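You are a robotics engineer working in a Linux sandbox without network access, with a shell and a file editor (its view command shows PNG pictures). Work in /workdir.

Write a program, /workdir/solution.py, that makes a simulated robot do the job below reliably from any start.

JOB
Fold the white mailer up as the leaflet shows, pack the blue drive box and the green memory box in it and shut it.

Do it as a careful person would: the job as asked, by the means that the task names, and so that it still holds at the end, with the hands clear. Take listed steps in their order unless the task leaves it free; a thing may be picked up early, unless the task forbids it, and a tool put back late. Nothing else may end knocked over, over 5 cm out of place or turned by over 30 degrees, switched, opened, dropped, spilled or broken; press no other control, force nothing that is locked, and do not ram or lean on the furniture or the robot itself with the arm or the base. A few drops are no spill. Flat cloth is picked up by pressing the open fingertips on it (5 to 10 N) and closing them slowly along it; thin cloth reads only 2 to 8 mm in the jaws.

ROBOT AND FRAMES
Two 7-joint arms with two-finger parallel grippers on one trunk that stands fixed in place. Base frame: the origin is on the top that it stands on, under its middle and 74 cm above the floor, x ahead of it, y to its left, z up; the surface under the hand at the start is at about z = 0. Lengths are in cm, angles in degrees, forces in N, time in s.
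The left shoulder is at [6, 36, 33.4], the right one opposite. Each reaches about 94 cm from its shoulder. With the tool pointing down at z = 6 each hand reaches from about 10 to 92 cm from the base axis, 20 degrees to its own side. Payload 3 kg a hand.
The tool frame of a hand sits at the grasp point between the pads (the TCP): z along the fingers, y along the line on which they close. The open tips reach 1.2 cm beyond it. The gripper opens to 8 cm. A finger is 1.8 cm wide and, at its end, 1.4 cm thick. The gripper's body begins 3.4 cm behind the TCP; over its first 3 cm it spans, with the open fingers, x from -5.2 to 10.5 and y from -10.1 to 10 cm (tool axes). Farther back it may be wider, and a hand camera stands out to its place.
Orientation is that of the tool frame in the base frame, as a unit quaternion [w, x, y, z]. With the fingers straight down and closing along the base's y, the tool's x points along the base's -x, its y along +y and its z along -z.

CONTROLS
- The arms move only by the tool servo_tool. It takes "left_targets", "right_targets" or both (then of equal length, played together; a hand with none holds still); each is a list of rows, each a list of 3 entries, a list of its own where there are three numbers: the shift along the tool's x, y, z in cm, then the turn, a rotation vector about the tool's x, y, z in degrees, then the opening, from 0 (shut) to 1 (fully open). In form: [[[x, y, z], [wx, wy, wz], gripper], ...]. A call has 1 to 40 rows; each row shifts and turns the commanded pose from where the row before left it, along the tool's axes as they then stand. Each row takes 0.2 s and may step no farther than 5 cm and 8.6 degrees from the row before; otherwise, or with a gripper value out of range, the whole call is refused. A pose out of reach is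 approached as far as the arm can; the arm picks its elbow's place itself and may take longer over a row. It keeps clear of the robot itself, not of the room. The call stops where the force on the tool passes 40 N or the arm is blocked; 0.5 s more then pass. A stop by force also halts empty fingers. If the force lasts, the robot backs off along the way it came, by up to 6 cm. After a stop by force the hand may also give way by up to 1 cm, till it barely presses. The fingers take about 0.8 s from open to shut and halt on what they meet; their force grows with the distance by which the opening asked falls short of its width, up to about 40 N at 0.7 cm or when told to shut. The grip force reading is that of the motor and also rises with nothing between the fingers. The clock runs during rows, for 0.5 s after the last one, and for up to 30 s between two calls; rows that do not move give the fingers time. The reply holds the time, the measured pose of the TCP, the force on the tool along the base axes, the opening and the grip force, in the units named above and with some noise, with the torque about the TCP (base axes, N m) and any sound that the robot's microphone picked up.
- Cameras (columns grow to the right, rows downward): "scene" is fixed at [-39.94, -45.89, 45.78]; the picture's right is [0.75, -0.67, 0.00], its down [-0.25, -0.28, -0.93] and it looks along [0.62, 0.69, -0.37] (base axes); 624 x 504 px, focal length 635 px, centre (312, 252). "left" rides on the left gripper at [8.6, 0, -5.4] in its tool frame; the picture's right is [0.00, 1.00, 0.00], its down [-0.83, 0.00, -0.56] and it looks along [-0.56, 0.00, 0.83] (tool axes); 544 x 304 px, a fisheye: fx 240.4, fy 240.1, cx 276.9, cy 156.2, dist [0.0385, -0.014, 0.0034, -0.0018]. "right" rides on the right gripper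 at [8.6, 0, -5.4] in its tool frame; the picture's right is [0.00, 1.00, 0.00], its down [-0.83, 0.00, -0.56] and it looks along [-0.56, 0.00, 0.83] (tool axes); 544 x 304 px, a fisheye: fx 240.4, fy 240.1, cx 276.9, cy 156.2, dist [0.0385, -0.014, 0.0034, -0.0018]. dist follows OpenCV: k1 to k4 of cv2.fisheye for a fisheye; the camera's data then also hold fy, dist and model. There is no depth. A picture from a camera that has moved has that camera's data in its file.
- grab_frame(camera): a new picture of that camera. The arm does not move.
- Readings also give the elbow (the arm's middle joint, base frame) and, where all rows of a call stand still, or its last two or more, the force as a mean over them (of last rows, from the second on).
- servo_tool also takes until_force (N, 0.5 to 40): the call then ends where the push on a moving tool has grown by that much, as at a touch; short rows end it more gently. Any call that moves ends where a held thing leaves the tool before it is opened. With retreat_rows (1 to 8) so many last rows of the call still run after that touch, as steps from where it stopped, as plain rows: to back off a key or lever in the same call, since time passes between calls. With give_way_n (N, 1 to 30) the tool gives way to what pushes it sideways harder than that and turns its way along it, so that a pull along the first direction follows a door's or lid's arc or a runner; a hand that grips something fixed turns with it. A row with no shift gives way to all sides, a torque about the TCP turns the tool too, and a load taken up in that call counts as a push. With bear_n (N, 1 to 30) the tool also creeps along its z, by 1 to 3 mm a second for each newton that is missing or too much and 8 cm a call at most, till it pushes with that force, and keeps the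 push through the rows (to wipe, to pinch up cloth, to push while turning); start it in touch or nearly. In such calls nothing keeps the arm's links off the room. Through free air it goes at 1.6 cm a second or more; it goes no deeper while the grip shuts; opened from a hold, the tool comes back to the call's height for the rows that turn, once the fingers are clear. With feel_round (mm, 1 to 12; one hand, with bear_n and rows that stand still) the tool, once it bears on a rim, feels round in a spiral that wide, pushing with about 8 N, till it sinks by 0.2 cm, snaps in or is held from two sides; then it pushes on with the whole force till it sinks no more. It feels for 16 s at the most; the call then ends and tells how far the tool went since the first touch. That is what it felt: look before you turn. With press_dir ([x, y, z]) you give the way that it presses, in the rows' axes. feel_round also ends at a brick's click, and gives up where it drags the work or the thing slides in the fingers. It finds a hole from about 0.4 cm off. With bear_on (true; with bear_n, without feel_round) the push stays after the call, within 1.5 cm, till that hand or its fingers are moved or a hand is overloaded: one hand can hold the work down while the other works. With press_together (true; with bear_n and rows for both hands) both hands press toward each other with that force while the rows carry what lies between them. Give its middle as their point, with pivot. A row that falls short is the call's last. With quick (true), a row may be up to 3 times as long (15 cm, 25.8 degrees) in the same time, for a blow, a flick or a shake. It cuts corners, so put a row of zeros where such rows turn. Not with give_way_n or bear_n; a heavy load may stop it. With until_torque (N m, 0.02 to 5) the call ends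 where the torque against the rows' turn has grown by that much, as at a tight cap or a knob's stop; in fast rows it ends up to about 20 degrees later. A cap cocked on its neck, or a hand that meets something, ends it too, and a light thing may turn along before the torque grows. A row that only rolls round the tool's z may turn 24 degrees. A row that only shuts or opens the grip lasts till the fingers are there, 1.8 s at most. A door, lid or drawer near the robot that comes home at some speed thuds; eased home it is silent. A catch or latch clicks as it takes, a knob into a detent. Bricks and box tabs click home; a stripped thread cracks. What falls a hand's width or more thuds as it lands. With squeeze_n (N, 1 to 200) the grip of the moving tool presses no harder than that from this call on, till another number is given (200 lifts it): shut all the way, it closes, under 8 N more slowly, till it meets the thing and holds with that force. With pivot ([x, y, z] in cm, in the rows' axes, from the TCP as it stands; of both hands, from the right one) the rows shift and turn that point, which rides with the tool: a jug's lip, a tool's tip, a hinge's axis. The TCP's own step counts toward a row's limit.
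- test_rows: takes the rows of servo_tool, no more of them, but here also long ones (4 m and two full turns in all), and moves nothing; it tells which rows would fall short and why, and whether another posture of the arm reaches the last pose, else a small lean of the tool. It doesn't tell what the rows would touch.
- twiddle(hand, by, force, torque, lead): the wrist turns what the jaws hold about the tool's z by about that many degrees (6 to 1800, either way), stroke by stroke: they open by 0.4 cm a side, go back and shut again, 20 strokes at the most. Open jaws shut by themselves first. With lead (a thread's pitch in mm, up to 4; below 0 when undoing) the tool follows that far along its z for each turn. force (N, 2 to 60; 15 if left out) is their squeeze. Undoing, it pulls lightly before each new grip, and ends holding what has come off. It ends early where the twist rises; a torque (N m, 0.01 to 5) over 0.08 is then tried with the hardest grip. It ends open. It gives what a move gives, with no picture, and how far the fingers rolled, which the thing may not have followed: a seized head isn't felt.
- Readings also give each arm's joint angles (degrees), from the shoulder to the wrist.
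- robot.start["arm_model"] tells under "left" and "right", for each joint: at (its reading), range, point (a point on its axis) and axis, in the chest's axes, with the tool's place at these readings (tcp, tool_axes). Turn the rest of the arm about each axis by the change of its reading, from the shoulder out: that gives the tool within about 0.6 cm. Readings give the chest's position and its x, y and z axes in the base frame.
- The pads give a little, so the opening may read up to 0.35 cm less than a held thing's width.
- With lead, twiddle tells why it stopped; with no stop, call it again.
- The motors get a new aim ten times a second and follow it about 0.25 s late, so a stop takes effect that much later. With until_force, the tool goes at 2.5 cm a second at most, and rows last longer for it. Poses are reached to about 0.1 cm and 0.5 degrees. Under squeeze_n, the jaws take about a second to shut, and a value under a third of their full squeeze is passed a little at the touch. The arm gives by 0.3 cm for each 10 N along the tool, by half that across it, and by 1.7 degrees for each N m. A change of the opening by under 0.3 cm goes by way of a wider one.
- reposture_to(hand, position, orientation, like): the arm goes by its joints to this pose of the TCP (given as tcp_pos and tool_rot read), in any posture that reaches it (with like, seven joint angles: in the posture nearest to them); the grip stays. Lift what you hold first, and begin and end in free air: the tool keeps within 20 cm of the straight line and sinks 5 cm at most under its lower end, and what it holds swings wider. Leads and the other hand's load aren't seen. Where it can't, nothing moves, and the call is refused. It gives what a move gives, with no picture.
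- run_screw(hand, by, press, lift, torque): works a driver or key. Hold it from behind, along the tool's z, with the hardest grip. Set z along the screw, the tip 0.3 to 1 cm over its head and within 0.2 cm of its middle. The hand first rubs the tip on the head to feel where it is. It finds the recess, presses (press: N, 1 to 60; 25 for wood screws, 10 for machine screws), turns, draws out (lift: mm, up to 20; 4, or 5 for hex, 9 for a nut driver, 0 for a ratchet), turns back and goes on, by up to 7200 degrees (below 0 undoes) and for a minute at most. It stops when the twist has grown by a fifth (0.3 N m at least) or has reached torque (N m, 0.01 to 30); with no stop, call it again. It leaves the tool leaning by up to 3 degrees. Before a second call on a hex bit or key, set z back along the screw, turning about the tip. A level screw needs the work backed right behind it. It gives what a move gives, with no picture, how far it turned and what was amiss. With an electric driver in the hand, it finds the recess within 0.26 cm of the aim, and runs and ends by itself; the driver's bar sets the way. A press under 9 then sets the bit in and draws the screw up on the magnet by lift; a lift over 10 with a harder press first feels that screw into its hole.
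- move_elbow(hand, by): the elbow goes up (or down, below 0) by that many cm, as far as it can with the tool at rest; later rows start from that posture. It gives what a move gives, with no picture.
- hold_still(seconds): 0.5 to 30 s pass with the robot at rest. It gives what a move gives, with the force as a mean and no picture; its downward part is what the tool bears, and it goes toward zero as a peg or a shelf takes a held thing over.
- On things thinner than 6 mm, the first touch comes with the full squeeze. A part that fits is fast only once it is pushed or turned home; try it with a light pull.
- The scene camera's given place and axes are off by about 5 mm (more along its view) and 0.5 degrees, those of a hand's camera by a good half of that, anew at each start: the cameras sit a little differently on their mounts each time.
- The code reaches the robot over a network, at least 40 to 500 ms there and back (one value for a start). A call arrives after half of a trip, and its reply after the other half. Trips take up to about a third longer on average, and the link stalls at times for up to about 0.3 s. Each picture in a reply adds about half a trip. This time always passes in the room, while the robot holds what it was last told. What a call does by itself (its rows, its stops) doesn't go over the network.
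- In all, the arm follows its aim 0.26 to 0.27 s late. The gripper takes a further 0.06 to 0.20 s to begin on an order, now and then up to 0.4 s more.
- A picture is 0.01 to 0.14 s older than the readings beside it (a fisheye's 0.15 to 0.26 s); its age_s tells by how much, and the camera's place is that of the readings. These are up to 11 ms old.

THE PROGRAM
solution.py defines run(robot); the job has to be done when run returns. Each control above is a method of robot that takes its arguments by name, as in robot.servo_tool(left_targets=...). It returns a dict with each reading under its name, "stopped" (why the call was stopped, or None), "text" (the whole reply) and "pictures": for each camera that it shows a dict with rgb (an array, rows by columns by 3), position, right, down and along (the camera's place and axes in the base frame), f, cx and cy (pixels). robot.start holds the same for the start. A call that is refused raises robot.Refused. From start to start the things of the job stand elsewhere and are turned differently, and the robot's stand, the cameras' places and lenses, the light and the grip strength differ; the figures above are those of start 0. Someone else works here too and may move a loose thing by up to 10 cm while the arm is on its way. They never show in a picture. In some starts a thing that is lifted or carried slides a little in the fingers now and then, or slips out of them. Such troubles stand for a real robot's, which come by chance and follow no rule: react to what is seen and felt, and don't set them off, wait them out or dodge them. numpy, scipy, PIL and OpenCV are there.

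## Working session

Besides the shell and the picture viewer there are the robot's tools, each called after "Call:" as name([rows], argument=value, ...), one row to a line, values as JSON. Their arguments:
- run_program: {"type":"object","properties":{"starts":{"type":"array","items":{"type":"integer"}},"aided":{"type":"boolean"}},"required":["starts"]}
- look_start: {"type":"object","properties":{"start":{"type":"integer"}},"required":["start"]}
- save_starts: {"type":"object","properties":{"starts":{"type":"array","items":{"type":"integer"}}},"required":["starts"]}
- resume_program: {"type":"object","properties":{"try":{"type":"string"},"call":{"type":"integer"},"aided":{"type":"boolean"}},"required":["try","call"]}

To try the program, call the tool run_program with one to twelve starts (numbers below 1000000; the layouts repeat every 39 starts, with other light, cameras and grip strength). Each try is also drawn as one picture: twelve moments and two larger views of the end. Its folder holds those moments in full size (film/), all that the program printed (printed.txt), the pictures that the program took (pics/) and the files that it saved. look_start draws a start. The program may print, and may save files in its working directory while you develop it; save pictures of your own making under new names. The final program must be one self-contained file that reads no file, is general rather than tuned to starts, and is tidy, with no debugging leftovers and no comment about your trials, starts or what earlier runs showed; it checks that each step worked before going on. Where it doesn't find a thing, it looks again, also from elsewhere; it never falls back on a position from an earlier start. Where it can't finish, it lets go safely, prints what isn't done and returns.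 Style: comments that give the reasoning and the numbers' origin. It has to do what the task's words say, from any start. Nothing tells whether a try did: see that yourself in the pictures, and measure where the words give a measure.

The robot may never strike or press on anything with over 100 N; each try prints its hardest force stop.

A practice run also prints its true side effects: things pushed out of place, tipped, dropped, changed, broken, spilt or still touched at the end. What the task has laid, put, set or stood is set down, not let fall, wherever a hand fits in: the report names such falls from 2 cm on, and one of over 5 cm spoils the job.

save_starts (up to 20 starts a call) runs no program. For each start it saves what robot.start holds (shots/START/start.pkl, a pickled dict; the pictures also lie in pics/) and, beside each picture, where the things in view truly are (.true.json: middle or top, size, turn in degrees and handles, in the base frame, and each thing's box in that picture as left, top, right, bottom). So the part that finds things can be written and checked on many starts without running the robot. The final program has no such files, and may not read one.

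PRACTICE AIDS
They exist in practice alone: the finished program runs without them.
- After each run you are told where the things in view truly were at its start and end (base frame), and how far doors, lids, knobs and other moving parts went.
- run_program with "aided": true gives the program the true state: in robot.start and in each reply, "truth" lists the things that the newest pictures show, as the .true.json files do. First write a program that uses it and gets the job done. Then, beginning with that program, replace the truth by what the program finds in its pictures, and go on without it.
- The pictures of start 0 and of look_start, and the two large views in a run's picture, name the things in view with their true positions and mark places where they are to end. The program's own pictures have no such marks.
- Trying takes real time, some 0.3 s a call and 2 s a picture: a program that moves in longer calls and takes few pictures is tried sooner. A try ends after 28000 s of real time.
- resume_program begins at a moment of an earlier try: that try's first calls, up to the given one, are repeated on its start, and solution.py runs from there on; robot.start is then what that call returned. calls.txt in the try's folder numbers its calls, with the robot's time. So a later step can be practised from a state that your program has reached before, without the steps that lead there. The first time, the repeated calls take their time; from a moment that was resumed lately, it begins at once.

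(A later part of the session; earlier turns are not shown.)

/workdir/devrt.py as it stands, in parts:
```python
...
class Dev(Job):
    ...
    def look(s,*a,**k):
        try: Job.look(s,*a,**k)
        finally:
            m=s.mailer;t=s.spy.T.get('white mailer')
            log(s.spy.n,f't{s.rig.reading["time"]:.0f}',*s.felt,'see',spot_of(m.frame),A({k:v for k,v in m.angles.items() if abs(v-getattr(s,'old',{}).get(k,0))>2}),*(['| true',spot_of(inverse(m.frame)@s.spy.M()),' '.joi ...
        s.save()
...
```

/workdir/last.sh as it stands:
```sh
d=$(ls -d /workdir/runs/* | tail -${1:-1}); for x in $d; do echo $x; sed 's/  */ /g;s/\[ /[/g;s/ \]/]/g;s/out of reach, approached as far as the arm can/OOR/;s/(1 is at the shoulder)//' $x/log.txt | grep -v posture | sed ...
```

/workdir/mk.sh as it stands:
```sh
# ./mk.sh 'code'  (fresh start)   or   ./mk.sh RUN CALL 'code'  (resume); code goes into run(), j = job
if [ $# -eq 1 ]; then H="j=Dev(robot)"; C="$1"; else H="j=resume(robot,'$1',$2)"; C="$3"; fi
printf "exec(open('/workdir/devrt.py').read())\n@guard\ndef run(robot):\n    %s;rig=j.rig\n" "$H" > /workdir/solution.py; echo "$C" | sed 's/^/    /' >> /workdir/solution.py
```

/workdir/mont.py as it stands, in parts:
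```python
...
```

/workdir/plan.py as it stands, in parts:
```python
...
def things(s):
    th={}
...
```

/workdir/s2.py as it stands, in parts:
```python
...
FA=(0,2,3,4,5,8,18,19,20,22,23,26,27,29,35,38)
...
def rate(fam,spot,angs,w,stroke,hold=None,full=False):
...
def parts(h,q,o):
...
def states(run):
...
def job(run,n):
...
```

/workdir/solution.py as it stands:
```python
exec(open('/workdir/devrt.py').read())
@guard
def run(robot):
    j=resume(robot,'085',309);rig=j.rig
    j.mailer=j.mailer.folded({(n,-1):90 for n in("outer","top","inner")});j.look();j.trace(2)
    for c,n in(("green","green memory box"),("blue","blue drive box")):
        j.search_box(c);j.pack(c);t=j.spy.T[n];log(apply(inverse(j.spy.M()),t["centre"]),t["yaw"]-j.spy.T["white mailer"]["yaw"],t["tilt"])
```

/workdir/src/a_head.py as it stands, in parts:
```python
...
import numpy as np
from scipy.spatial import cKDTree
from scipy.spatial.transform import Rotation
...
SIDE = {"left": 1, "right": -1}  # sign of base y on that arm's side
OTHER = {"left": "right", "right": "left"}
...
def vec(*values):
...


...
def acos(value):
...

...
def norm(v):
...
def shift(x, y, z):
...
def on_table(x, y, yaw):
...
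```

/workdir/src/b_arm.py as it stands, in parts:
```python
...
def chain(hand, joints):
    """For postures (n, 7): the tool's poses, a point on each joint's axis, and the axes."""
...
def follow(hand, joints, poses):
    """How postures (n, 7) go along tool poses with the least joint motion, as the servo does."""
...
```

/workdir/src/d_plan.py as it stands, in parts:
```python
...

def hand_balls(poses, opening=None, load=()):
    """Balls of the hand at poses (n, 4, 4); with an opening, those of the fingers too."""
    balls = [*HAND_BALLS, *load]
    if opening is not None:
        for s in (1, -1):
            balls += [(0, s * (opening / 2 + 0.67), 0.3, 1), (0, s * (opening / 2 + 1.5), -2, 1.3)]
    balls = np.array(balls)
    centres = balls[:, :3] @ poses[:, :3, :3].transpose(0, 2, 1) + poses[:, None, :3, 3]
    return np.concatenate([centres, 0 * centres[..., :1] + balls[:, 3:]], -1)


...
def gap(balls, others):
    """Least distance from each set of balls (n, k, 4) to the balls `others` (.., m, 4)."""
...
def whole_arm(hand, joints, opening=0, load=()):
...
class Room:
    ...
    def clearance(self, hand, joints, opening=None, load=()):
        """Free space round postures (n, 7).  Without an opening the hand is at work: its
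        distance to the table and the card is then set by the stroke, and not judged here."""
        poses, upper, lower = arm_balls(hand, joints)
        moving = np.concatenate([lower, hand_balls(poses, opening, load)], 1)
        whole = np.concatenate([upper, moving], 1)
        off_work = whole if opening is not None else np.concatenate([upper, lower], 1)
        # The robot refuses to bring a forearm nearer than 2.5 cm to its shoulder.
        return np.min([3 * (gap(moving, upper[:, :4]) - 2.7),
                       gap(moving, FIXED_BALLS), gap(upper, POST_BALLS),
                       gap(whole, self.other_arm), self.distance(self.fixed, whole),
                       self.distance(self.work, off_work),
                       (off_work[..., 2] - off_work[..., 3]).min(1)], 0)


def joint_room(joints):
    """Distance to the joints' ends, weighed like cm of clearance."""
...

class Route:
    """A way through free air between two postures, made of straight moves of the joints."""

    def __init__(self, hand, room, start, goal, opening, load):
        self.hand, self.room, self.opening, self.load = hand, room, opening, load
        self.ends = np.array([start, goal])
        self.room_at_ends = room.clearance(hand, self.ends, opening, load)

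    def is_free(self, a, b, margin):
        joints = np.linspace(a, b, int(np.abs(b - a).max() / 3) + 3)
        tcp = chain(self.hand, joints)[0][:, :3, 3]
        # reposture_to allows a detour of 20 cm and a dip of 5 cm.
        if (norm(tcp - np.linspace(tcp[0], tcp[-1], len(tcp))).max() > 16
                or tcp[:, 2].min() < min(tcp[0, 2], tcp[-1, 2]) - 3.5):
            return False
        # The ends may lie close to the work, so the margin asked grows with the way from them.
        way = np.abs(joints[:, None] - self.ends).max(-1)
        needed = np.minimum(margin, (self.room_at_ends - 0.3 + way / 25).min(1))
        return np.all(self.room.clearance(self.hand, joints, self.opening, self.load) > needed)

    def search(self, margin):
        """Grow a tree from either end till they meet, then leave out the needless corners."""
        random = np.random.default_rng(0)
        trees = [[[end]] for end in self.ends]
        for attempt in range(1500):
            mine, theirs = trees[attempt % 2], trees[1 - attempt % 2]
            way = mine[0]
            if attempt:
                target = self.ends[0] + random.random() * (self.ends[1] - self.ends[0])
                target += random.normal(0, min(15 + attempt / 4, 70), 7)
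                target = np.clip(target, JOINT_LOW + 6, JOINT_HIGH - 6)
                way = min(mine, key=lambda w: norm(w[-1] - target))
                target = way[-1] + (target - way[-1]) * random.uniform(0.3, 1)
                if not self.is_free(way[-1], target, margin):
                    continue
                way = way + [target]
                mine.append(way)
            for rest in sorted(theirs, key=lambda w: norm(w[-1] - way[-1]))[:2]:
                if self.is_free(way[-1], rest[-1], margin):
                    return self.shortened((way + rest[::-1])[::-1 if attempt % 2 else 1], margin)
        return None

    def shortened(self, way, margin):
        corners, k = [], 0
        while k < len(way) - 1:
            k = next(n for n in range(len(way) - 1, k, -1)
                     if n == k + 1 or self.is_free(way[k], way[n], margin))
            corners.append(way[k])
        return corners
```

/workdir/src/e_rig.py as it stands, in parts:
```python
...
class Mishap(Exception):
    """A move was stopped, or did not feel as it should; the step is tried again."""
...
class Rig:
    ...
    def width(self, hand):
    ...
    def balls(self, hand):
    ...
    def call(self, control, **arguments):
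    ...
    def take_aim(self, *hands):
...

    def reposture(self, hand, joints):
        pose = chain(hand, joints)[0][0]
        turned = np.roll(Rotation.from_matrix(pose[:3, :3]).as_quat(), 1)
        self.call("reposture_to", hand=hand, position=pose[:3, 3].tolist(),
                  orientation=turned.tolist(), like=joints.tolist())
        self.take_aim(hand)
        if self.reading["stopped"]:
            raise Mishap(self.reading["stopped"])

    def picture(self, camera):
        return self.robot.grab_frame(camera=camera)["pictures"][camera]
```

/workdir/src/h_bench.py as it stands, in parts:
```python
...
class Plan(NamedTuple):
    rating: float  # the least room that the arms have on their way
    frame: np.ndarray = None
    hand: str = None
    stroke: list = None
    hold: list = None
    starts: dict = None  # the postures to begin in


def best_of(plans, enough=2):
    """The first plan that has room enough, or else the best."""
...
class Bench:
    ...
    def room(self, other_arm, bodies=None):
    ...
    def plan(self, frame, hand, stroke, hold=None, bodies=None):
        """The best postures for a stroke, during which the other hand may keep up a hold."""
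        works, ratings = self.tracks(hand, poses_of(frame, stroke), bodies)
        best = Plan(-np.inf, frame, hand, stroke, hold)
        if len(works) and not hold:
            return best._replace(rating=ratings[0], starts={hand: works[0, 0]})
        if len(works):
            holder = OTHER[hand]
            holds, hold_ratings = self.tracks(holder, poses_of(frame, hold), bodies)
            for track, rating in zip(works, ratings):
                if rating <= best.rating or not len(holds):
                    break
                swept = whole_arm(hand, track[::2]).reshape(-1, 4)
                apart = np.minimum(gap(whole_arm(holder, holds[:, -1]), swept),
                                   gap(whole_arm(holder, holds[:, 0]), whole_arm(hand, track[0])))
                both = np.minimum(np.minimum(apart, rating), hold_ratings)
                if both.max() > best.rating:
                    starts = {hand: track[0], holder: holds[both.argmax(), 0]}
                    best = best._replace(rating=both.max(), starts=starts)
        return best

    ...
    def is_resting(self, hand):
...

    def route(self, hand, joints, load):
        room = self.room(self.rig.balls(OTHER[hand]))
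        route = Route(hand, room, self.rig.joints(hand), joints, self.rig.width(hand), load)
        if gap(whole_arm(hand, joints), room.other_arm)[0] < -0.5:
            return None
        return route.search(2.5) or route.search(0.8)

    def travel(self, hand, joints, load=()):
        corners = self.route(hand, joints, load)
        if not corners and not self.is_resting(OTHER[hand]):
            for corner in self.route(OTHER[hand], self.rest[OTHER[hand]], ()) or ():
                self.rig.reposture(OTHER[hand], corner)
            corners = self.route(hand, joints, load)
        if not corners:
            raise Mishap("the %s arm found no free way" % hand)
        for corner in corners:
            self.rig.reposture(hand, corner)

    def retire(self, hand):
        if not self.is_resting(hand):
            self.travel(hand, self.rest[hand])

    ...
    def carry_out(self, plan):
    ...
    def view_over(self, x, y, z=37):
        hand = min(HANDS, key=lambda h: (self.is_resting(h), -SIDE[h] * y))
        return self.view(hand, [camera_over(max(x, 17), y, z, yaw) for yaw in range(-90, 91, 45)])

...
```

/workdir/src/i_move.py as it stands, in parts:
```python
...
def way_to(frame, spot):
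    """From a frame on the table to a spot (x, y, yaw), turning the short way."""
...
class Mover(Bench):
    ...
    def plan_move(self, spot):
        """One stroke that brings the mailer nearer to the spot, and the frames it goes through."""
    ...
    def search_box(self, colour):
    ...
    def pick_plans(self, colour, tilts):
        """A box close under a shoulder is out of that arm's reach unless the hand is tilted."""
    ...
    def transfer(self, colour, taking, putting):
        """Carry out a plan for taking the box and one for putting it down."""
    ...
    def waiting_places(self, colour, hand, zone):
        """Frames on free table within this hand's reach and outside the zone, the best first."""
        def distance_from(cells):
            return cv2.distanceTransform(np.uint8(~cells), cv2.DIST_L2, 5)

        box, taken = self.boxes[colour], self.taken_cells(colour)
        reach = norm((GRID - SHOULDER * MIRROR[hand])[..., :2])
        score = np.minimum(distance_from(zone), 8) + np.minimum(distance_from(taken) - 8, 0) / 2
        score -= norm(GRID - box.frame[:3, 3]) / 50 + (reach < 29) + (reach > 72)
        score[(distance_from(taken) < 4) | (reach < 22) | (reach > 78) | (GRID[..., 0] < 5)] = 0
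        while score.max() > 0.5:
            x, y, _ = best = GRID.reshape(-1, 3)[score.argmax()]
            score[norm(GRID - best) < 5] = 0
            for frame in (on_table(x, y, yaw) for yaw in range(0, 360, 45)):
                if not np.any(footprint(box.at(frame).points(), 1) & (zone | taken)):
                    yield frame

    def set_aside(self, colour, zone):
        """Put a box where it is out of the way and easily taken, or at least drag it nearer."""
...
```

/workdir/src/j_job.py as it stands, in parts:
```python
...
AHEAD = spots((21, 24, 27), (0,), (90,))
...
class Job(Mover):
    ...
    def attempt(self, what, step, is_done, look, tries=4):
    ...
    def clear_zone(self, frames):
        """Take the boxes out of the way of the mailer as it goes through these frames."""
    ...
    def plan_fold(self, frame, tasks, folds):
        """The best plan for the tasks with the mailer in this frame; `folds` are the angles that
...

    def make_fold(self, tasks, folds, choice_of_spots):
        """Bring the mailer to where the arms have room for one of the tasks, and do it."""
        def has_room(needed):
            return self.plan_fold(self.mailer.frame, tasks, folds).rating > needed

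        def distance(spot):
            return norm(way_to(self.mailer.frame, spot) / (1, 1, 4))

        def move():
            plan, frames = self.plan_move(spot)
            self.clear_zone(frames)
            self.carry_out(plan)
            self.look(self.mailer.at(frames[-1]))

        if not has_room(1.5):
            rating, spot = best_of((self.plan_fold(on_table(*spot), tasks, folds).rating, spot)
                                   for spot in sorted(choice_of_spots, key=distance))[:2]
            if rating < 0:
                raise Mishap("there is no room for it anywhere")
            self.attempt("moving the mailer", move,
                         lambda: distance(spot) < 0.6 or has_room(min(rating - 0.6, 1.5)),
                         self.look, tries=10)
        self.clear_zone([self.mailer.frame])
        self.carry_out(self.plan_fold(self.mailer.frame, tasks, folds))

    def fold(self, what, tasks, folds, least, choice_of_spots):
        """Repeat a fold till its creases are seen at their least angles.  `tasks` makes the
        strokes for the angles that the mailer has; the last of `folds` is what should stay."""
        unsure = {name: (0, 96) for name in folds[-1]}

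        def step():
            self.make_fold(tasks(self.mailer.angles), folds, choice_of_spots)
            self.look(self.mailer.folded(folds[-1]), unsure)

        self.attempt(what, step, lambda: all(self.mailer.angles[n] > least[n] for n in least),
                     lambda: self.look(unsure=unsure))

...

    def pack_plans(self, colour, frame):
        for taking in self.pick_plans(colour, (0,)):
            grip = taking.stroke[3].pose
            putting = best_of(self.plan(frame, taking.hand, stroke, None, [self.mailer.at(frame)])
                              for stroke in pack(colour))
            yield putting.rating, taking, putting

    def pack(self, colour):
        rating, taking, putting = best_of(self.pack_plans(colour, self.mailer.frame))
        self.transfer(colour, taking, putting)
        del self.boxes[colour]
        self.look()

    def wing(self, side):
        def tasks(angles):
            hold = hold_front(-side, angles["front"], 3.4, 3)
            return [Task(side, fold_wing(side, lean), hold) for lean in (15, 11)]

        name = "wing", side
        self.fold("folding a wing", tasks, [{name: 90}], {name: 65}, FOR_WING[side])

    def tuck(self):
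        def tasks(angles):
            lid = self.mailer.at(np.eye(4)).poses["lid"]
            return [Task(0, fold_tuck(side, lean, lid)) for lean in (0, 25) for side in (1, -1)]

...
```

Call:
resume_program(try="085_start8", call=309, aided=true)

```text
start 8: the program ran to its end; ended at 759 s after 2 calls; force stops 3, the hardest at 52 N; side effects: none; picture: runs/086_start8/film.png
truly, at the start (base frame, cm): white mailer middle [8.9, -17.5, 0.2], turned -74.0 degrees; blue drive box middle [20.0, 11.1, 0.8], turned -78.0 degrees; white mailer inside top [9.3, -17.3, 0.3], turned -74.0 degrees; green memory box middle [34.5, -42.1, 0.8], turned -82.0 degrees; mailer leaflet middle [48.9, -5.1, 13.3], turned -70.0 degrees; mug middle [63.0, -65.0, 4.8], turned -50.0 degrees; insulating tape middle [66.0, -51.0, 1.0], turned -90.0 degrees; white mailer right lid wing middle [27.5, -22.4, 0.2], turned to 0.0 degrees (shut 90.0, open 0.0); white mailer right inner wall middle [13.8, -35.1, 0.2], turned to 0.0 degrees (shut 90.0, open 0.0); white mailer right back ear middle [19.7, -25.7, 0.2], turned to 0.0 degrees (shut 90.0, open 0.0); white mailer right wall top middle [13.0, -32.0, 0.2], turned to 0.0 degrees (shut 90.0, open 0.0); white mailer tuck flap middle [32.3, -10.9, 0.2], turned to -0.0 degrees (shut 90.0, open 0.0); white mailer right outer wall middle [12.1, -28.8, 0.2], turned to -0.0 degrees (shut 90.0, open 0.0)
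truly, at the end (base frame, cm): white mailer middle [24.0, 5.2, 0.2], turned 108.0 degrees; blue drive box middle [37.1, 23.0, 0.8], turned -90.0 degrees; white mailer inside top [23.6, 5.1, 0.3], turned 108.0 degrees; green memory box middle [34.5, -42.1, 0.8], turned -82.0 degrees; white mailer tuck flap middle [16.8, 2.8, 19.0], turned to -0.0 degrees (shut 90.0, open 0.0); white mailer lid middle [17.6, 3.1, 11.2], turned to -0.6 degrees (shut 90.0, open 0.0); white mailer left lid wing middle [20.7, -6.3, 11.3], turned to -0.0 degrees (shut 90.0, open 0.0); white mailer right lid wing middle [14.5, 12.5, 11.3], turned to 0.2 degrees (shut 90.0, open 0.0); white mailer left wall top middle [26.6, -2.9, 6.1], turned to 88.1 degrees (shut 90.0, open 0.0); white mailer right wall top middle [21.3, 13.3, 6.1], turned to 87.9 degrees (shut 90.0, open 0.0); white mailer left inner wall middle [26.5, -2.5, 3.2], turned to 91.2 degrees (shut 90.0, open 0.0); white mailer back wall middle [18.5, 3.4, 3.1], turned to 83.8 degrees (shut 90.0, open 0.0); white mailer left outer wall middle [26.7, -3.2, 3.1], turned to 89.9 degrees (shut 90.0, open 0.0); white mailer front wall middle [29.4, 7.0, 3.1], turned to 83.8 degrees (shut 90.0, open 0.0); white mailer right inner wall middle [21.4, 12.9, 3.2], turned to 91.4 degrees (shut 90.0, open 0.0); white mailer right outer wall middle [21.2, 13.6, 3.1], turned to 89.5 degrees (shut 90.0, open 0.0)
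truly, parts that move: white mailer right lid wing turns from 90 (shut) to 0 (open) degrees: 0 at the start, 0 to 0.2 on the way, 0.2 at the end; white mailer right inner wall turns from 90 (shut) to 0 (open) degrees: 0 at the start, 0 to 91.4 on the way, 91.4 at the end; white mailer right back ear turns from 90 (shut) to 0 (open) degrees: 0 at the start, 0 to 89.4 on the way, 89.4 at the end; white mailer right wall top turns from 90 (shut) to 0 (open) degrees: 0 at the start, 0 to 89.2 on the way, 87.9 at the end; white mailer tuck flap turns from 90 (shut) to 0 (open) degrees: -0 at the start, -0 to -0 on the way, -0 at the end; white mailer right outer wall turns from 90 (shut) to 0 (open) degrees: -0 at the start, -0 to 89.5 on the way, 89.5 at the end; white mailer lid turns from 90 (shut) to 0 (open) degrees: -0.8 at the start, -0.8 to -0.6 on the way, -0.6 at the end; white mailer left lid wing turns from 90 (shut) to 0 (open) degrees: -0 at the start, -0 to -0 on the way, -0 at the end
```

```bash
cd /workdir; ./last.sh 1 260; tail -5 runs/086*/calls.txt | cut -c1-200; tail -3 runs/085*/calls.txt | cut -c1-150
```

```text
/workdir/runs/086_start8
311 t759 see [23.8 5.2 108.4] lo90 lt90 li90 | true [-0. -0.2 -0.4] lbe90 lfe90
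CRASH Mishap('the left arm found no free way') [('run', 7), ('search_box', 121), ('view_over', 154), ('view', 149), ('travel', 96)]
307 754.9 s reposture_to
308 758.0 s reposture_to
309 758.1 s grab_frame
310 759.1 s reposture_to
311 759.2 s grab_frame
307 754.9 s reposture_to
308 758.0 s reposture_to
309 758.1 s grab_frame
```

```bash
cd /workdir; python3 - <<'EOF'
s=open('src/h_bench.py').read()
s=s.replace('''        hand = min(HANDS, key=lambda h: (self.is_resting(h), -SIDE[h] * y))''','''        hand = min(HANDS, key=lambda h: 36 * self.is_resting(h) - SIDE[h] * y)''')
open('src/h_bench.py','w').write(s)
EOF
```

```text
(no output)
```

Call:
resume_program(try="085_start8", call=309, aided=true)

```text
start 8: the program ran to its end; ended at 770 s after 9 calls; force stops 0; side effects: none; picture: runs/087_start8/film.png
truly, at the start (base frame, cm): white mailer middle [8.9, -17.5, 0.2], turned -74.0 degrees; blue drive box middle [20.0, 11.1, 0.8], turned -78.0 degrees; white mailer inside top [9.3, -17.3, 0.3], turned -74.0 degrees; green memory box middle [34.5, -42.1, 0.8], turned -82.0 degrees; mailer leaflet middle [48.9, -5.1, 13.3], turned -70.0 degrees; mug middle [63.0, -65.0, 4.8], turned -50.0 degrees; insulating tape middle [66.0, -51.0, 1.0], turned -90.0 degrees; white mailer right lid wing middle [27.5, -22.4, 0.2], turned to 0.0 degrees (shut 90.0, open 0.0); white mailer right inner wall middle [13.8, -35.1, 0.2], turned to 0.0 degrees (shut 90.0, open 0.0); white mailer right back ear middle [19.7, -25.7, 0.2], turned to 0.0 degrees (shut 90.0, open 0.0); white mailer right wall top middle [13.0, -32.0, 0.2], turned to 0.0 degrees (shut 90.0, open 0.0); white mailer tuck flap middle [32.3, -10.9, 0.2], turned to -0.0 degrees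 (shut 90.0, open 0.0); white mailer right outer wall middle [12.1, -28.8, 0.2], turned to -0.0 degrees (shut 90.0, open 0.0)
truly, at the end (base frame, cm): white mailer middle [24.0, 5.2, 0.2], turned 108.0 degrees; blue drive box middle [37.1, 23.0, 0.8], turned -90.0 degrees; white mailer inside top [23.6, 5.1, 0.3], turned 108.0 degrees; green memory box middle [27.1, -46.1, 0.8], turned -73.0 degrees; insulating tape middle [66.0, -51.0, 1.0], turned -90.0 degrees; mug middle [63.0, -65.0, 4.8], turned -50.0 degrees; white mailer left lid wing middle [20.7, -6.3, 11.3], turned to -0.0 degrees (shut 90.0, open 0.0); mailer leaflet middle [48.9, -5.1, 13.3], turned -70.0 degrees; white mailer left outer wall middle [26.7, -3.2, 3.1], turned to 89.9 degrees (shut 90.0, open 0.0); white mailer left wall top middle [26.6, -2.9, 6.1], turned to 88.1 degrees (shut 90.0, open 0.0); white mailer left inner wall middle [26.5, -2.5, 3.2], turned to 91.2 degrees (shut 90.0, open 0.0); white mailer right lid wing middle [14.5, 12.5, 11.3], turned to 0.2 degrees (shut 90.0, open 0.0); white mailer right wall top middle [21.3, 13.3, 6.1], turned to 87.9 degrees (shut 90.0, open 0.0)
truly, parts that move: white mailer right lid wing turns from 90 (shut) to 0 (open) degrees: 0 at the start, 0 to 0.2 on the way, 0.2 at the end; white mailer right inner wall turns from 90 (shut) to 0 (open) degrees: 0 at the start, 0 to 91.4 on the way, 91.4 at the end; white mailer right back ear turns from 90 (shut) to 0 (open) degrees: 0 at the start, 0 to 0 on the way, 0 at the end; white mailer right wall top turns from 90 (shut) to 0 (open) degrees: 0 at the start, 0 to 87.9 on the way, 87.9 at the end; white mailer tuck flap turns from 90 (shut) to 0 (open) degrees: -0 at the start, -0 to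 -0 on the way, -0 at the end; white mailer right outer wall turns from 90 (shut) to 0 (open) degrees: -0 at the start, -0 to 89.5 on the way, 89.5 at the end; white mailer lid turns from 90 (shut) to 0 (open) degrees: -0.6 at the start, -0.6 to -0.6 on the way, -0.6 at the end; white mailer left lid wing turns from 90 (shut) to 0 (open) degrees: -0 at the start, -0 to -0 on the way, -0 at the end
```

```bash
cd /workdir; ./last.sh 1 260
```

```text
/workdir/runs/087_start8
311 t759 see [23.8 5.2 108.3] lo90 lt90 li90 | true [-0. -0.2 -0.3] 
CRASH Mishap('the box is no longer where it was') [('run', 77), ('run', 7), ('pack', 165), ('transfer', 145)]
```

```bash
cd /workdir; python3 - <<'EOF'
s=open('src/j_job.py').read()
a=s.index('    def make_fold(');b=s.index('    def fold(self')
s=s[:a]+'''    def make_room(self, rate, choice_of_spots):
        """Bring the mailer to where the arms have room; rate(frame) tells how much they have."""
        def distance(spot):
            return norm(way_to(self.mailer.frame, spot) / (1, 1, 4))

        def move():
            plan, frames = self.plan_move(spot)
            self.clear_zone(frames)
            self.carry_out(plan)
            self.look(self.mailer.at(frames[-1]))

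        def is_there():
            return distance(spot) < 0.6 or rate(self.mailer.frame) > min(rating - 0.6, 1.5)

        if rate(self.mailer.frame) < 1.5:
            rating, spot = best_of((rate(on_table(*spot)), spot)
                                   for spot in sorted(choice_of_spots, key=distance))[:2]
            if rating < 0:
                raise Mishap("there is no room for it anywhere")
            self.attempt("moving the mailer", move, is_there, self.look, tries=10)

    def make_fold(self, tasks, folds, choice_of_spots):
        self.make_room(lambda frame: self.plan_fold(frame, tasks, folds).rating, choice_of_spots)
        self.clear_zone([self.mailer.frame])
        self.carry_out(self.plan_fold(self.mailer.frame, tasks, folds))

'''+s[b:]
a=s.index('    def pack_plans(');b=s.index('    def wing(self')
s=s[:a]+'''    def pack(self, colour):
        def plan_packing(frame, hand):
            return best_of(self.plan(frame, hand, stroke, None, [self.mailer.at(frame)])
                           for stroke in pack(colour))

        def step():
            taking = next(self.pick_plans(colour, (0,)), None)
            if not taking:
                return self.set_aside(colour, self.zone)
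            self.make_room(lambda frame: plan_packing(frame, taking.hand).rating, AHEAD)
            self.transfer(colour, taking, plan_packing(self.mailer.frame, taking.hand))
            del self.boxes[colour]
            self.look()

        self.attempt("packing the %s box" % colour, step, lambda: colour not in self.boxes,
                     lambda: self.search_box(colour), tries=8)

'''+s[b:]
open('src/j_job.py','w').write(s)
EOF
./mk.sh 085 309 'j.mailer=j.mailer.folded({(n,-1):90 for n in("outer","top","inner")});j.look();j.trace(3)
for c,n in(("green","green memory box"),("blue","blue drive box")):
    j.pack(c);t=j.spy.T[n];log(apply(inverse(j.spy.M()),t["centre"]),t["yaw"]-j.spy.T["white mailer"]["yaw"],t["tilt"])
j.once();j.wing(-1)'
```

```text
(no output)
```

Call:
resume_program(try="085_start8", call=309, aided=true)

```text
start 8: the program ran to its end; ended at 1027 s after 151 calls; force stops 4, the hardest at 63 N; side effects: none; picture: runs/088_start8/film.png
truly, at the start (base frame, cm): white mailer middle [8.9, -17.5, 0.2], turned -74.0 degrees; blue drive box middle [20.0, 11.1, 0.8], turned -78.0 degrees; white mailer inside top [9.3, -17.3, 0.3], turned -74.0 degrees; green memory box middle [34.5, -42.1, 0.8], turned -82.0 degrees; mailer leaflet middle [48.9, -5.1, 13.3], turned -70.0 degrees; mug middle [63.0, -65.0, 4.8], turned -50.0 degrees; insulating tape middle [66.0, -51.0, 1.0], turned -90.0 degrees; white mailer right lid wing middle [27.5, -22.4, 0.2], turned to 0.0 degrees (shut 90.0, open 0.0); white mailer right inner wall middle [13.8, -35.1, 0.2], turned to 0.0 degrees (shut 90.0, open 0.0); white mailer right back ear middle [19.7, -25.7, 0.2], turned to 0.0 degrees (shut 90.0, open 0.0); white mailer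 right wall top middle [13.0, -32.0, 0.2], turned to 0.0 degrees (shut 90.0, open 0.0); white mailer tuck flap middle [32.3, -10.9, 0.2], turned to -0.0 degrees (shut 90.0, open 0.0); white mailer right outer wall middle [12.1, -28.8, 0.2], turned to -0.0 degrees (shut 90.0, open 0.0)
truly, at the end (base frame, cm): white mailer middle [21.5, 0.4, 0.2], turned 91.0 degrees; blue drive box middle [37.1, 23.0, 0.8], turned -90.0 degrees; white mailer inside top [21.1, 0.4, 0.3], turned 91.0 degrees; green memory box middle [43.3, -60.1, 0.8], turned 165.0 degrees; mug middle [63.0, -65.0, 4.8], turned -50.0 degrees; insulating tape middle [66.0, -51.0, 1.0], turned -90.0 degrees
truly, parts that move: white mailer right lid wing turns from 90 (shut) to 0 (open) degrees: 0 at the start, 0 to 0.2 on the way, 0.2 at the end; white mailer right inner wall turns from 90 (shut) to 0 (open) degrees: 0 at the start, 0 to 92.6 on the way, 92.6 at the end; white mailer right back ear turns from 90 (shut) to 0 (open) degrees: 0 at the start, 0 to 89.4 on the way, 89.4 at the end; white mailer right wall top turns from 90 (shut) to 0 (open) degrees: 0 at the start, 0 to 87.9 on the way, 86.7 at the end; white mailer tuck flap turns from 90 (shut) to 0 (open) degrees: -0 at the start, -0 to -0 on the way, -0 at the end; white mailer right outer wall turns from 90 (shut) to 0 (open) degrees: -0 at the start, -0 to 89.5 on the way, 89.5 at the end; white mailer lid turns from 90 (shut) to 0 (open) degrees: -0.6 at the start, -0.6 to -0.6 on the way, -0.6 at the end; white mailer left lid wing turns from 90 (shut) to 0 (open) degrees: -0 at the start, -0 to -0 on the way, -0 at the end
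```

```bash
cd /workdir; ./last.sh 1 260
```

```text
/workdir/runs/088_start8
311 t759 see [23.8 5.2 108.3] lo90 lt90 li90 | true [-0. -0.2 -0.3] 
314 w7 o0 l:[8.5 -1. 3.9] F[-0. 0. 0.] w1.0 ri93 rfe89
315 w12 o-0 l:[3.7 0.6 3.8] F[-1. -1. 0.] w3.4 [-3.8 3.7 -17.3] 
316 w13 o0 l:[3.8 0.5 8.5] F[-0. 1. 1.] w3.4 [-3.8 3.7 -17.3] 
319 t780 left 0.8 see [21.3 0.4 91.4] | true [-0. -0.2 -0.4] rfe89
! packing the green box: the box is no longer where it was
325 w1 o-0 r:[-42.6 -11.9 8.] F[1. -0. 1.] w8.0 
334 w2 o-0 r:[-47.2 -4.5 0.7] F[0. -0. 1.] w8.0 
335 w5 o-0 r:[-47.2 -4.6 4.3] F[-1. 1. 0.] w4.4 
338 w2 o-0 r:[-49.6 -8.8 1.1] F[0. 0. 8.] w4.4 
339 w7 o-0 r:[-49.5 -8.9 8.6] F[-0. -0. 1.] w5.3 
344 w2 o-0 r:[-49.7 -9.4 0.5] F[-0. 0. 0.] w8.0 lbe89
345 w5 o0 r:[-49.7 -9.4 4.] F[-1. -1. 0.] w4.4 
 349>> stopped (right hand) at 63 N
 350>> stopped in row 4 (right hand) at 40 N
 351>> stopped in row 1 (right hand) at 40 N
355 w2 o-0 r:[-49.7 -9.4 0.6] F[1. -1. -0.] w4.4 
356 w7 o0 r:[-49.7 -9.3 8.5] F[-1. 1. -0.] w5.3 
! packing the green box: stopped (right hand) at 63 N
357 w1 o0 r:[-49.7 -9.3 8.6] F[-0. -0. 0.] w6.8 
364 w2 o0 r:[-49.7 -9.5 0.5] F[-0. 1. -0.] w8.0 lfe89
365 w5 o-0 r:[-49.6 -9.6 3.9] F[0. -1. -0.] w4.4 
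 369>> stopped (right hand) at 40 N
373 w2 o0 r:[-49.7 -9.4 0.6] F[0. -0. 0.] w4.4 
374 w7 o0 r:[-49.6 -9.4 8.5] F[-1. -0. -1.] w5.3 
! packing the green box: stopped (right hand) at 40 N
375 w1 o-2 r:[-49.6 -9.4 8.5] F[-0. -0. -1.] w6.8 
397 w2 o-0 r:[-49.8 -9.4 0.6] F[-0. -0. 0.] w8.0 rbe89
398 w5 o0 r:[-49.8 -9.6 4.] F[-0. 1. -1.] w4.4 
 400>> stopped (right hand): the held thing left the tool; the commanded pose is now the measured one
! packing the green box: stopped (right hand): the held thing left the tool; the commanded pose is now the measu
401 w1 o0 r:[-66.9 -11.1 9.1] F[-0. -1. -0.] w1.5 
422 w2 o0 r:[-60.9 -20.5 0.6] F[1. -0. 0.] w8.0 
423 w5 o-0 r:[-60.8 -20.5 4.] F[1. 0. -1.] w4.4 
 REFUSED it found no way there; nothing moved right [-33.7, 18.1, 0.8, 147.2, -1.8, 14.6, -16.6] [-27.0, -34.0, 36.0, 153.0, -76.0, -18.0, -8.0] [-15.6, -30.0, 3.2, 141.2, -6.0, 101.9, -13.1]
426 w2 o-0 r:[-61. -20.5 0.7] F[0. -1. -0.] w4.4 
427 w7 o0 r:[-61. -20.5 8.6] F[-1. 0. -0.] w5.3 
! packing the green box: it found no way there; nothing moved
428 w1 o0 r:[-61. -20.5 8.7] F[1. -1. 0.] w6.8 
435 w2 o0 r:[-61. -20.4 0.6] F[-1. 0. 0.] w8.0 
436 w5 o0 r:[-60.9 -20.5 4.] F[-0. 0. 1.] w4.4 
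 REFUSED it found no way there; nothing moved right [-34.8, 18.1, 1.6, 147.0, -2.8, 14.8, -15.8] [-28.0, -34.0, 37.0, 153.0, -77.0, -18.0, -7.0] [-15.6, -30.0, 3.2, 141.2, -6.0, 101.9, -13.1]
439 w2 o0 r:[-61. -20.4 0.6] F[-1. 0. -0.] w4.4 
440 w7 o0 r:[-61.1 -20.4 8.4] F[-1. -0. -0.] w5.3 
! packing the green box: it found no way there; nothing moved
441 w1 o-0 r:[-61.1 -20.4 8.5] F[1. 1. -0.] w6.8 
448 w2 o0 r:[-61.1 -20.5 0.5] F[0. -1. 0.] w8.0 
449 w5 o0 r:[-61. -20.5 4.] F[-0. -0. -0.] w4.4 
 REFUSED it found no way there; nothing moved right [-33.9, 18.1, 0.8, 146.8, -1.1, 15.2, -17.3] [-27.0, -34.0, 36.0, 152.0, -76.0, -18.0, -9.0] [-15.6, -30.0, 3.2, 141.2, -6.0, 101.9, -13.1]
452 w2 o0 r:[-61. -20.6 0.7] F[-1. -0. -0.] w4.4 
453 w7 o-1 r:[-61. -20.5 8.6] F[-0. -0. -0.] w5.3 
! packing the green box: it found no way there; nothing moved
454 w1 o1 r:[-61. -20.6 8.7] F[0. -0. -1.] w6.8 
CRASH Unfinished('packing the green box') [('run', 77), ('run', 7), ('pack', 171), ('attempt', 45)]
```

```bash
cd /workdir; cat > t2.py <<'EOF'
from s2 import *
S={s['n']:s for s in states('088')}
for n in(345,346,347,348,349,350,365,366,367,368,369,398,399,400):
    s=S[n];print(n,s['right_joint angles'],s['right_contact_force'],s['right_wrist_torque']);
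    if n in(349,369): parts('right',s['right_joint angles'],s['left_joint angles'])
a,c=vec(-33.7,18.1,.8,147.2,-1.8,14.6,-16.6),vec(-27,-34,36,153,-76,-18,-8)
for t in(.5,1): parts('right',a+(c-a)*t,S[349]['left_joint angles'])
EOF
python3 t2.py; python3 mont.py /tmp/m.png 4 400 runs/088_start8/film/0[2-9]*
```

```text
345 [71.2, 38.8, -72.7, 164.7, 87.5, 36.7, -83.0] [0.6, -0.7, 0.2] [-0.02, -0.03, 0.05]
346 [46.4, 45.3, -72.2, 139.6, 62.2, 49.3, -60.8] [0.2, -0.6, -0.8] [-0.01, -0.02, -0.01]
347 [-15.6, -4.2, -83.5, 162.8, 65.5, 46.2, 26.5] [0.3, 0.1, 0.6] [0.02, 0.02, 0.03]
348 [-42.8, -18.5, 16.7, 124.9, -86.7, 69.4, -22.5] [0.7, -0.3, -0.6] [0.0, 0.0, 0.05]
349 [-55.9, 13.8, 39.8, 113.3, -99.6, 42.3, -9.6] [0.1, -1.0, 0.3] [0.11, -0.03, -0.03]
[ 69.5 -63.5  36.3] post u/l/h 27.9 59.2 70.9 ped 28.5 43.7 self 21.2 39.1 other 49.5 73.7 72.6 hand-fore 10.5
350 [-56.1, 12.3, 39.7, 113.1, -98.4, 41.1, -10.5] [-0.1, 2.3, -1.9] [-0.23, -0.19, 0.02]
365 [70.3, 38.1, -71.9, 164.5, 87.2, 35.9, -83.8] [0.8, 0.4, -0.3] [-0.01, -0.02, -0.01]
366 [45.5, 44.8, -71.5, 139.4, 61.9, 48.9, -61.4] [0.2, 0.3, -0.8] [0.0, 0.02, 0.0]
367 [-15.1, -4.0, -84.0, 162.5, 66.0, 46.0, 25.3] [0.9, 0.1, 0.3] [-0.01, -0.01, -0.01]
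368 [-43.2, -18.7, 17.0, 124.9, -86.6, 69.2, -22.6] [-0.9, 0.2, -0.4] [-0.01, 0.03, 0.03]
369 [-56.0, 10.8, 38.2, 117.2, -107.7, 37.1, -1.9] [0.5, -0.2, 0.5] [-0.01, 0.06, -0.03]
[ 68.4 -62.4  35.7] post u/l/h 27.9 58.5 68.2 ped 27.4 40.5 self 20.4 35.9 other 49.5 73.9 71.8 hand-fore 11.0
398 [71.8, 41.2, -73.3, 164.3, 87.5, 39.3, -83.0] [-0.6, -0.4, -0.9] [0.01, -0.01, -0.02]
399 [46.9, 47.4, -72.8, 139.1, 61.8, 51.9, -60.5] [0.8, 0.5, -0.8] [-0.01, 0.01, -0.01]
400 [28.9, 41.6, -74.3, 138.8, 51.2, 60.6, -26.1] [-4.3, -1.2, 0.3] [0.12, -0.3, -0.13]
[ 58.2 -41.4  28.3] post u/l/h 24.8 42.8 54.7 ped 17.7 29.3 self 13.2 27.1 other 47.1 58.7 63.3 hand-fore 9.4
[ 49.2 -16.   38.3] post u/l/h 13.7 29.3 34.9 ped 12.9 22.8 self 9.4 18.2 other 37.0 47.7 43.6 hand-fore 8.7
```

View /tmp/m.png

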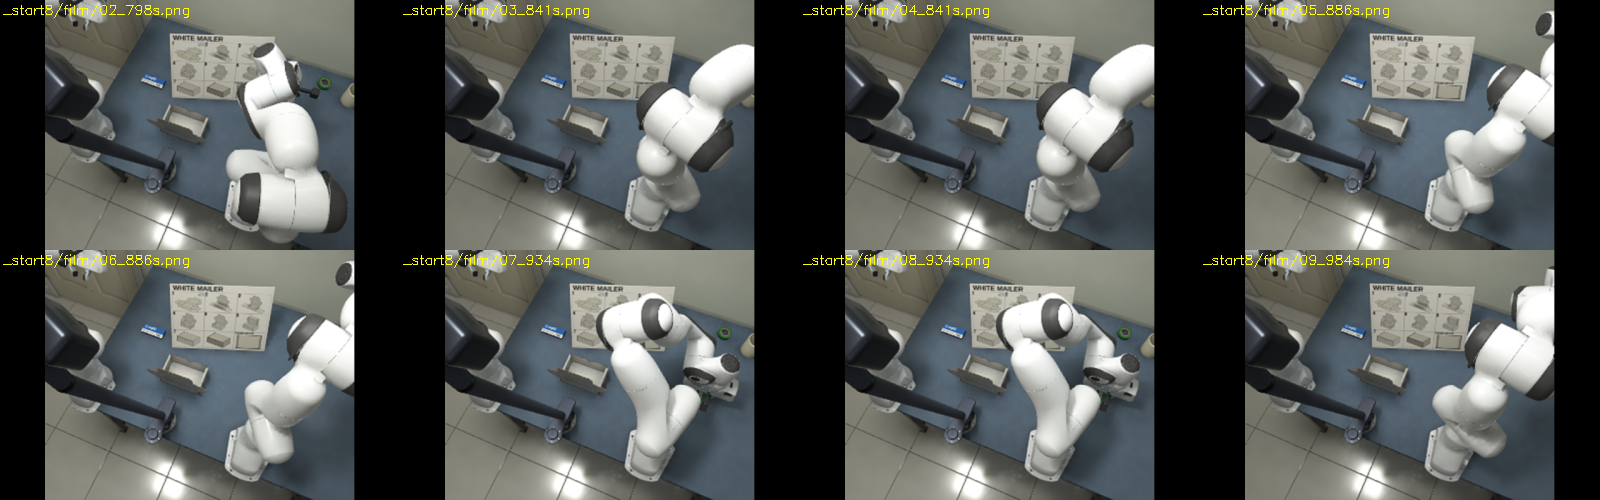

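```bash
cd /workdir; cat > t2.py <<'EOF'
from s2 import *
S=states('088');calls={int(l.split()[0]):l.split()[3] for l in open('runs/088_start8/calls.txt')}
o=[]
for a,c in zip(S,S[1:]):
    if calls[c['n']]=='reposture_to' and c['n']==a['n']+1:
        h=max(HANDS,key=lambda h:np.abs(vec(*a[h+'_joint angles'])-c[h+'_joint angles']).max())
        o.append((round(np.abs(vec(*a[h+'_joint angles'])-c[h+'_joint angles']).max()),round(norm(vec(*a[h+'_tcp_pos'])-c[h+'_tcp_pos'])),round(c['time']-a['time'],1)))
print(sorted(o)[::3])
import plan
R={}
for s in range(39):
    T=things(s)
    for n,t in T.items():
        if not n.startswith(('white','blue d','green m','mailer')): R.setdefault('AB'[s not in FA],[]).append((round(t['centre'][0]),round(t['centre'][1]),round(t['centre'][2]*2)))
print(R)
EOF
python3 t2.py | tr -d ' '; python3 mont.py /tmp/m.png 5 300 $(for s in 1 6 7 9 10 11 12 13 14 15; do ls shots/$s/pics/*scene.png; done)
```

```text
[(0,0,0.8),(25,17,2.5),(28,8,1.7),(32,33,1.9),(34,19,1.8),(38,20,1.8),(39,12,1.8),(45,19,2.0),(51,9,2.3),(54,13,2.4),(63,24,2.6),(66,18,2.4),(87,34,3.6),(98,28,3.1),(128,46,4.3),(153,60,5.2)]
{'A':[(66,-21,2),(61,-16,2),(58,-30,10),(63,-65,10),(66,-51,2),(63,-45,10),(66,-31,2),(66,-21,2),(66,-21,2),(58,-60,10),(61,-46,2),(66,-21,2)]}
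```

View /tmp/m.png

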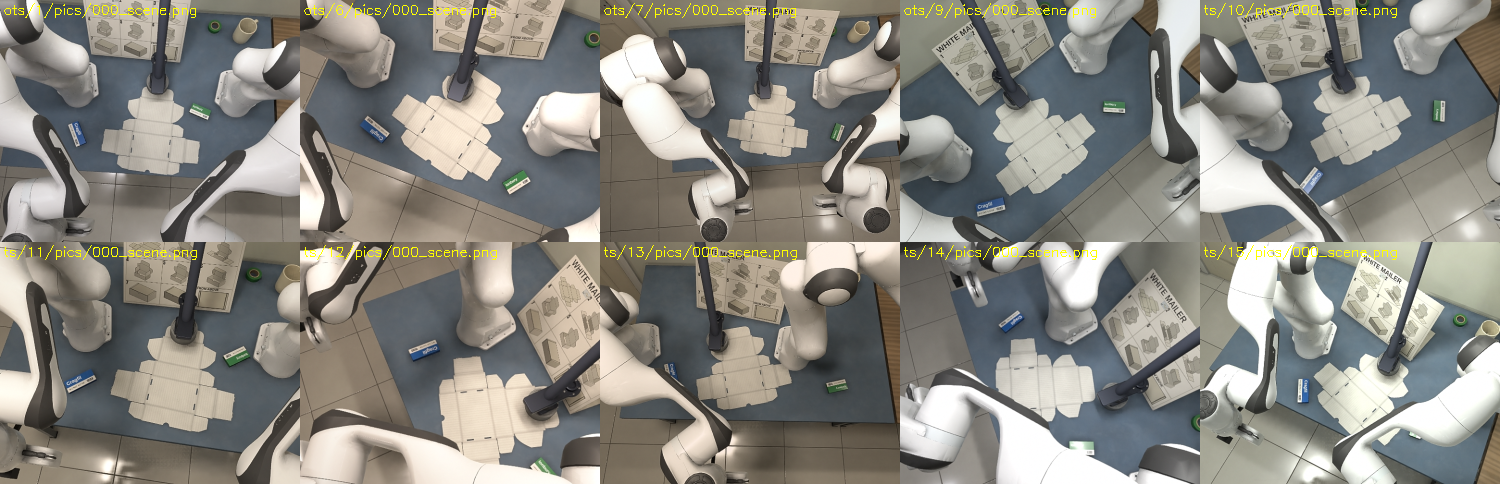

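```bash
cd /workdir; python3 - <<'EOF'
s=open('src/d_plan.py').read()
a=s.index('class Route:')
s=s[:a]+'''class Route:
    """A way through free air between two postures, made of straight moves of the joints."""

    def __init__(self, hand, room, start, goal, opening, load):
        self.hand, self.room, self.opening, self.load = hand, room, opening, load
        self.ends = np.array([start, goal])
        self.room_at_ends = room.clearance(hand, self.ends, opening, load)

    def are_free(self, joints, margin):
        # The ends may lie close to the work, so the margin asked grows with the way from them.
        way = np.abs(joints[:, None] - self.ends).max(-1)
        needed = np.minimum(margin, (self.room_at_ends - 0.3 + way / 25).min(1))
        return self.room.clearance(self.hand, joints, self.opening, self.load) > needed

    def is_passable(self, a, b, margin):
        joints = np.linspace(a, b, int(np.abs(b - a).max() / 3) + 3)
        tcp = chain(self.hand, joints)[0][:, :3, 3]
        # reposture_to allows a detour of 20 cm and a dip of 5 cm; a load is not swung that wide.
        detour = norm(tcp - np.linspace(tcp[0], tcp[-1], len(tcp))).max()
        return (detour < (9 if len(self.load) else 16)
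                and tcp[:, 2].min() > min(tcp[0, 2], tcp[-1, 2]) - 3.5
                and all(self.are_free(part, margin).all() for part in (joints[2::5], joints)))

    def stations(self, count):
        """Postures to pass through: backed off from either end, and scattered between the ends."""
        stations = [self.ends[0] + RANDOM.random((count, 1)) * (self.ends[1] - self.ends[0])
                    + RANDOM.normal(0, np.linspace(5, 45, count)[:, None], (count, 7))]
        for end, pose in zip(self.ends, chain(self.hand, self.ends)[0]):
            for way in (vec(0, 0, 1), -pose[:3, 2], vec(1, 0, 1), vec(0.5, SIDE[self.hand], 0.5)):
                stations.append(follow(self.hand, [end], [shift(*way * d) @ pose for d in (4, 8, 12)])[0])
        stations = np.concatenate(stations[::-1])
        return stations[joint_room(stations) > 1]

    def search(self, margin, count):
        """The shortest way over the stations; a leg is checked only when a way needs it."""
        stations = self.stations(3 * count)
        stations = np.concatenate([self.ends, stations[self.are_free(stations, margin)][:count]])
        tcp = chain(self.hand, stations)[0][:, :3, 3]
        lengths = 20 + norm(stations[:, None] - stations) + 4 * norm(tcp[:, None] - tcp)
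        passed = set()
        for _ in range(3 * count):
            following = dijkstra(lengths, indices=1, return_predecessors=True)[1]
            legs = [(0, following[0])]
            while legs[-1][1] != 1:
                legs.append((legs[-1][1], following[legs[-1][1]]))
            for a, b in set(legs) - passed:
                if not self.is_passable(stations[a], stations[b], margin):
                    lengths[a, b] = lengths[b, a] = 1e6
                    lengths[[a, b]] += 3  # other legs from there may well be blocked too
                    break
                passed.add((a, b))
            else:
                return [stations[b] for _, b in legs]
        return None


'''
s=s.replace('''                       (off_work[..., 2] - off_work[..., 3]).min(1)], 0)''','''                       (off_work[..., 2] - off_work[..., 3]).min(1),
                       (46 - np.abs(whole[..., 0] - 18) - whole[..., 3]).min(1)], 0)''')
s=s.replace('''        # The robot refuses to bring a forearm nearer than 2.5 cm to its shoulder.
''','''        # The robot refuses to bring a forearm nearer than 2.5 cm to its shoulder, and beyond
        # x = -28 and 64 there may be the wall at which the table stands.
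''')
s=s.replace('''

def hand_balls(''','''
RANDOM = np.random.default_rng(0)


def hand_balls(''',1)
open('src/d_plan.py','w').write(s)
s=open('src/a_head.py').read()
s=s.replace('from scipy.spatial import cKDTree','from scipy.sparse.csgraph import dijkstra\nfrom scipy.spatial import cKDTree')
open('src/a_head.py','w').write(s)
s=open('src/h_bench.py').read()
s=s.replace("return route.search(2.5) or route.search(0.8)","return route.search(2.5, 100) or route.search(1.5, 250) or route.search(0.6, 250)")
a=s.index('    def travel(');b=s.index('    def retire(')
s=s[:a]+'''    def try_travel(self, hand, joints, load=()):
        """The robot refuses a leg now and then; another route is then drawn."""
        for _ in range(4):
            corners = self.route(hand, joints, load)
            if not corners or all(self.rig.reposture(hand, corner) for corner in corners):
                return bool(corners)
        return False

    def travel(self, hand, joints, load=()):
        other = OTHER[hand]
        if not (self.try_travel(hand, joints, load)
                or self.try_travel(other, self.rest[other]) and self.try_travel(hand, joints, load)):
            raise Mishap("the %s arm found no free way" % hand)

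'''+s[b:]
open('src/h_bench.py','w').write(s)
s=open('src/e_rig.py').read()
s=s.replace('''        self.call("reposture_to", hand=hand, position=pose[:3, 3].tolist(),
                  orientation=turned.tolist(), like=joints.tolist())
        self.take_aim(hand)
        if self.reading["stopped"]:
            raise Mishap(self.reading["stopped"])
''','''        try:
            self.call("reposture_to", hand=hand, position=pose[:3, 3].tolist(),
                      orientation=turned.tolist(), like=joints.tolist())
        except Mishap:
            return False
        self.take_aim(hand)
        if self.reading["stopped"]:
            raise Mishap(self.reading["stopped"])
        return True
''').replace('''    def reposture(self, hand, joints):
''','''    def reposture(self, hand, joints):
        """Move the joints straight to this posture, unless that is refused."""
''')
open('src/e_rig.py','w').write(s)
EOF
cat > t2.py <<'EOF'
from s2 import *
j=job('088',319);S={s['n']:s for s in states('088')}
h='right';j.boxes.pop('green');load=np.array([(x,0,1,2.6) for x in(-3.5,0,3.5)])
for c in BOXES:
  p=best_of(j.plan(j.mailer.frame,h,st) for st in pack(c));print(p.rating,p.starts[h])
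  for n in(345,423):
    R=Route(h,j.room(whole_arm('left',j.rest['left'],8)),vec(*S[n][h+'_joint angles']),p.starts[h],4.4,load);t=time.time()
    for k,a in enumerate(((2.5,100),(1.5,250),(.6,250))):
        w=R.search(*a)
        if w: break
    print(k,'%.1fs'%(time.time()-t),R.ends[0].round(),[(P[:3,3].round().tolist(),round(acos(-P[2,2]))) for P in chain(h,w)[0]] if w else None)
EOF
python3 t2.py
```

```text
2.7818819789602496 [ -24.4   26.9   78.2  146.5   -7.6   43.9 -185. ]
1 1.1s [ 71.  39. -73. 165.  88.  37. -83.] [([41.0, -46.0, 10.0], 28), ([36.0, -31.0, 10.0], 41), ([27.0, -1.0, 14.0], 17), ([23.0, 0.0, 13.0], 26)]
1 0.7s [-34.  18.   1. 147.  -2.  15. -17.] [([34.0, -29.0, 8.0], 28), ([27.0, 0.0, 17.0], 26), ([23.0, 0.0, 13.0], 26)]
2.1579202182654615 [-28.8  62.5  84.2 149.  -79.6  63.7 -65. ]
2 1.7s [ 71.  39. -73. 165.  88.  37. -83.] None
0 0.1s [-34.  18.   1. 147.  -2.  15. -17.] [([30.0, -32.0, 9.0], 33), ([27.0, -8.0, 15.0], 0), ([23.0, 0.0, 11.0], 0)]
```

```bash
cd /workdir; python3 - <<'EOF'
s=open('src/h_bench.py').read()
s=s.replace('''            return best._replace(rating=ratings[0], starts={hand: works[0, 0]})''','''            good = ratings >= min(ratings[0] - 0.3, 1.6)
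            return best._replace(rating=ratings[0], starts={hand: works[good, 0]})''')
s=s.replace("starts: dict = None  # the postures to begin in","starts: dict = None  # for each hand, one or more postures to begin in")
a=s.index('    def route(');b=s.index('    def try_travel(')
s=s[:a]+'''    def route(self, hand, joints, load):
        """A way to the nearest of these postures, or else to the first."""
        room, now = self.room(self.rig.balls(OTHER[hand])), self.rig.joints(hand)
        joints = np.atleast_2d(joints)
        routes = [Route(hand, room, now, joints[k], self.rig.width(hand), load)
                  for k in dict.fromkeys((norm(joints - now).argmin(), 0))
                  if gap(whole_arm(hand, joints[k]), room.other_arm)[0] > -0.5]
        ways = (route.search(*effort) for effort in ((2.5, 100), (1.5, 250), (0.6, 400)) for route in routes)
        return next(filter(None, ways), None)

'''+s[b:]
open('src/h_bench.py','w').write(s)
s=open('src/d_plan.py').read()
s=s.replace("detour < (9 if len(self.load) else 16)","detour < (17 - 4 * margin if len(self.load) else 16)")
open('src/d_plan.py','w').write(s)
s=open('src/i_move.py').read()
s=s.replace("(reach < 29) + (reach > 72)","np.clip((33 - reach) / 2, 0, 3) + (reach > 72)")
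open('src/i_move.py','w').write(s)
EOF
./mk.sh 088 319 'j.look();j.trace(3)
for c,n in(("green","green memory box"),("blue","blue drive box")):
    j.pack(c);t=j.spy.T[n];log(apply(inverse(j.spy.M()),t["centre"]),t["yaw"]-j.spy.T["white mailer"]["yaw"],t["tilt"])
j.once();j.wing(-1)'; sed -i 's/tries=8)/tries=4)/' src/j_job.py
```

```text
(no output)
```

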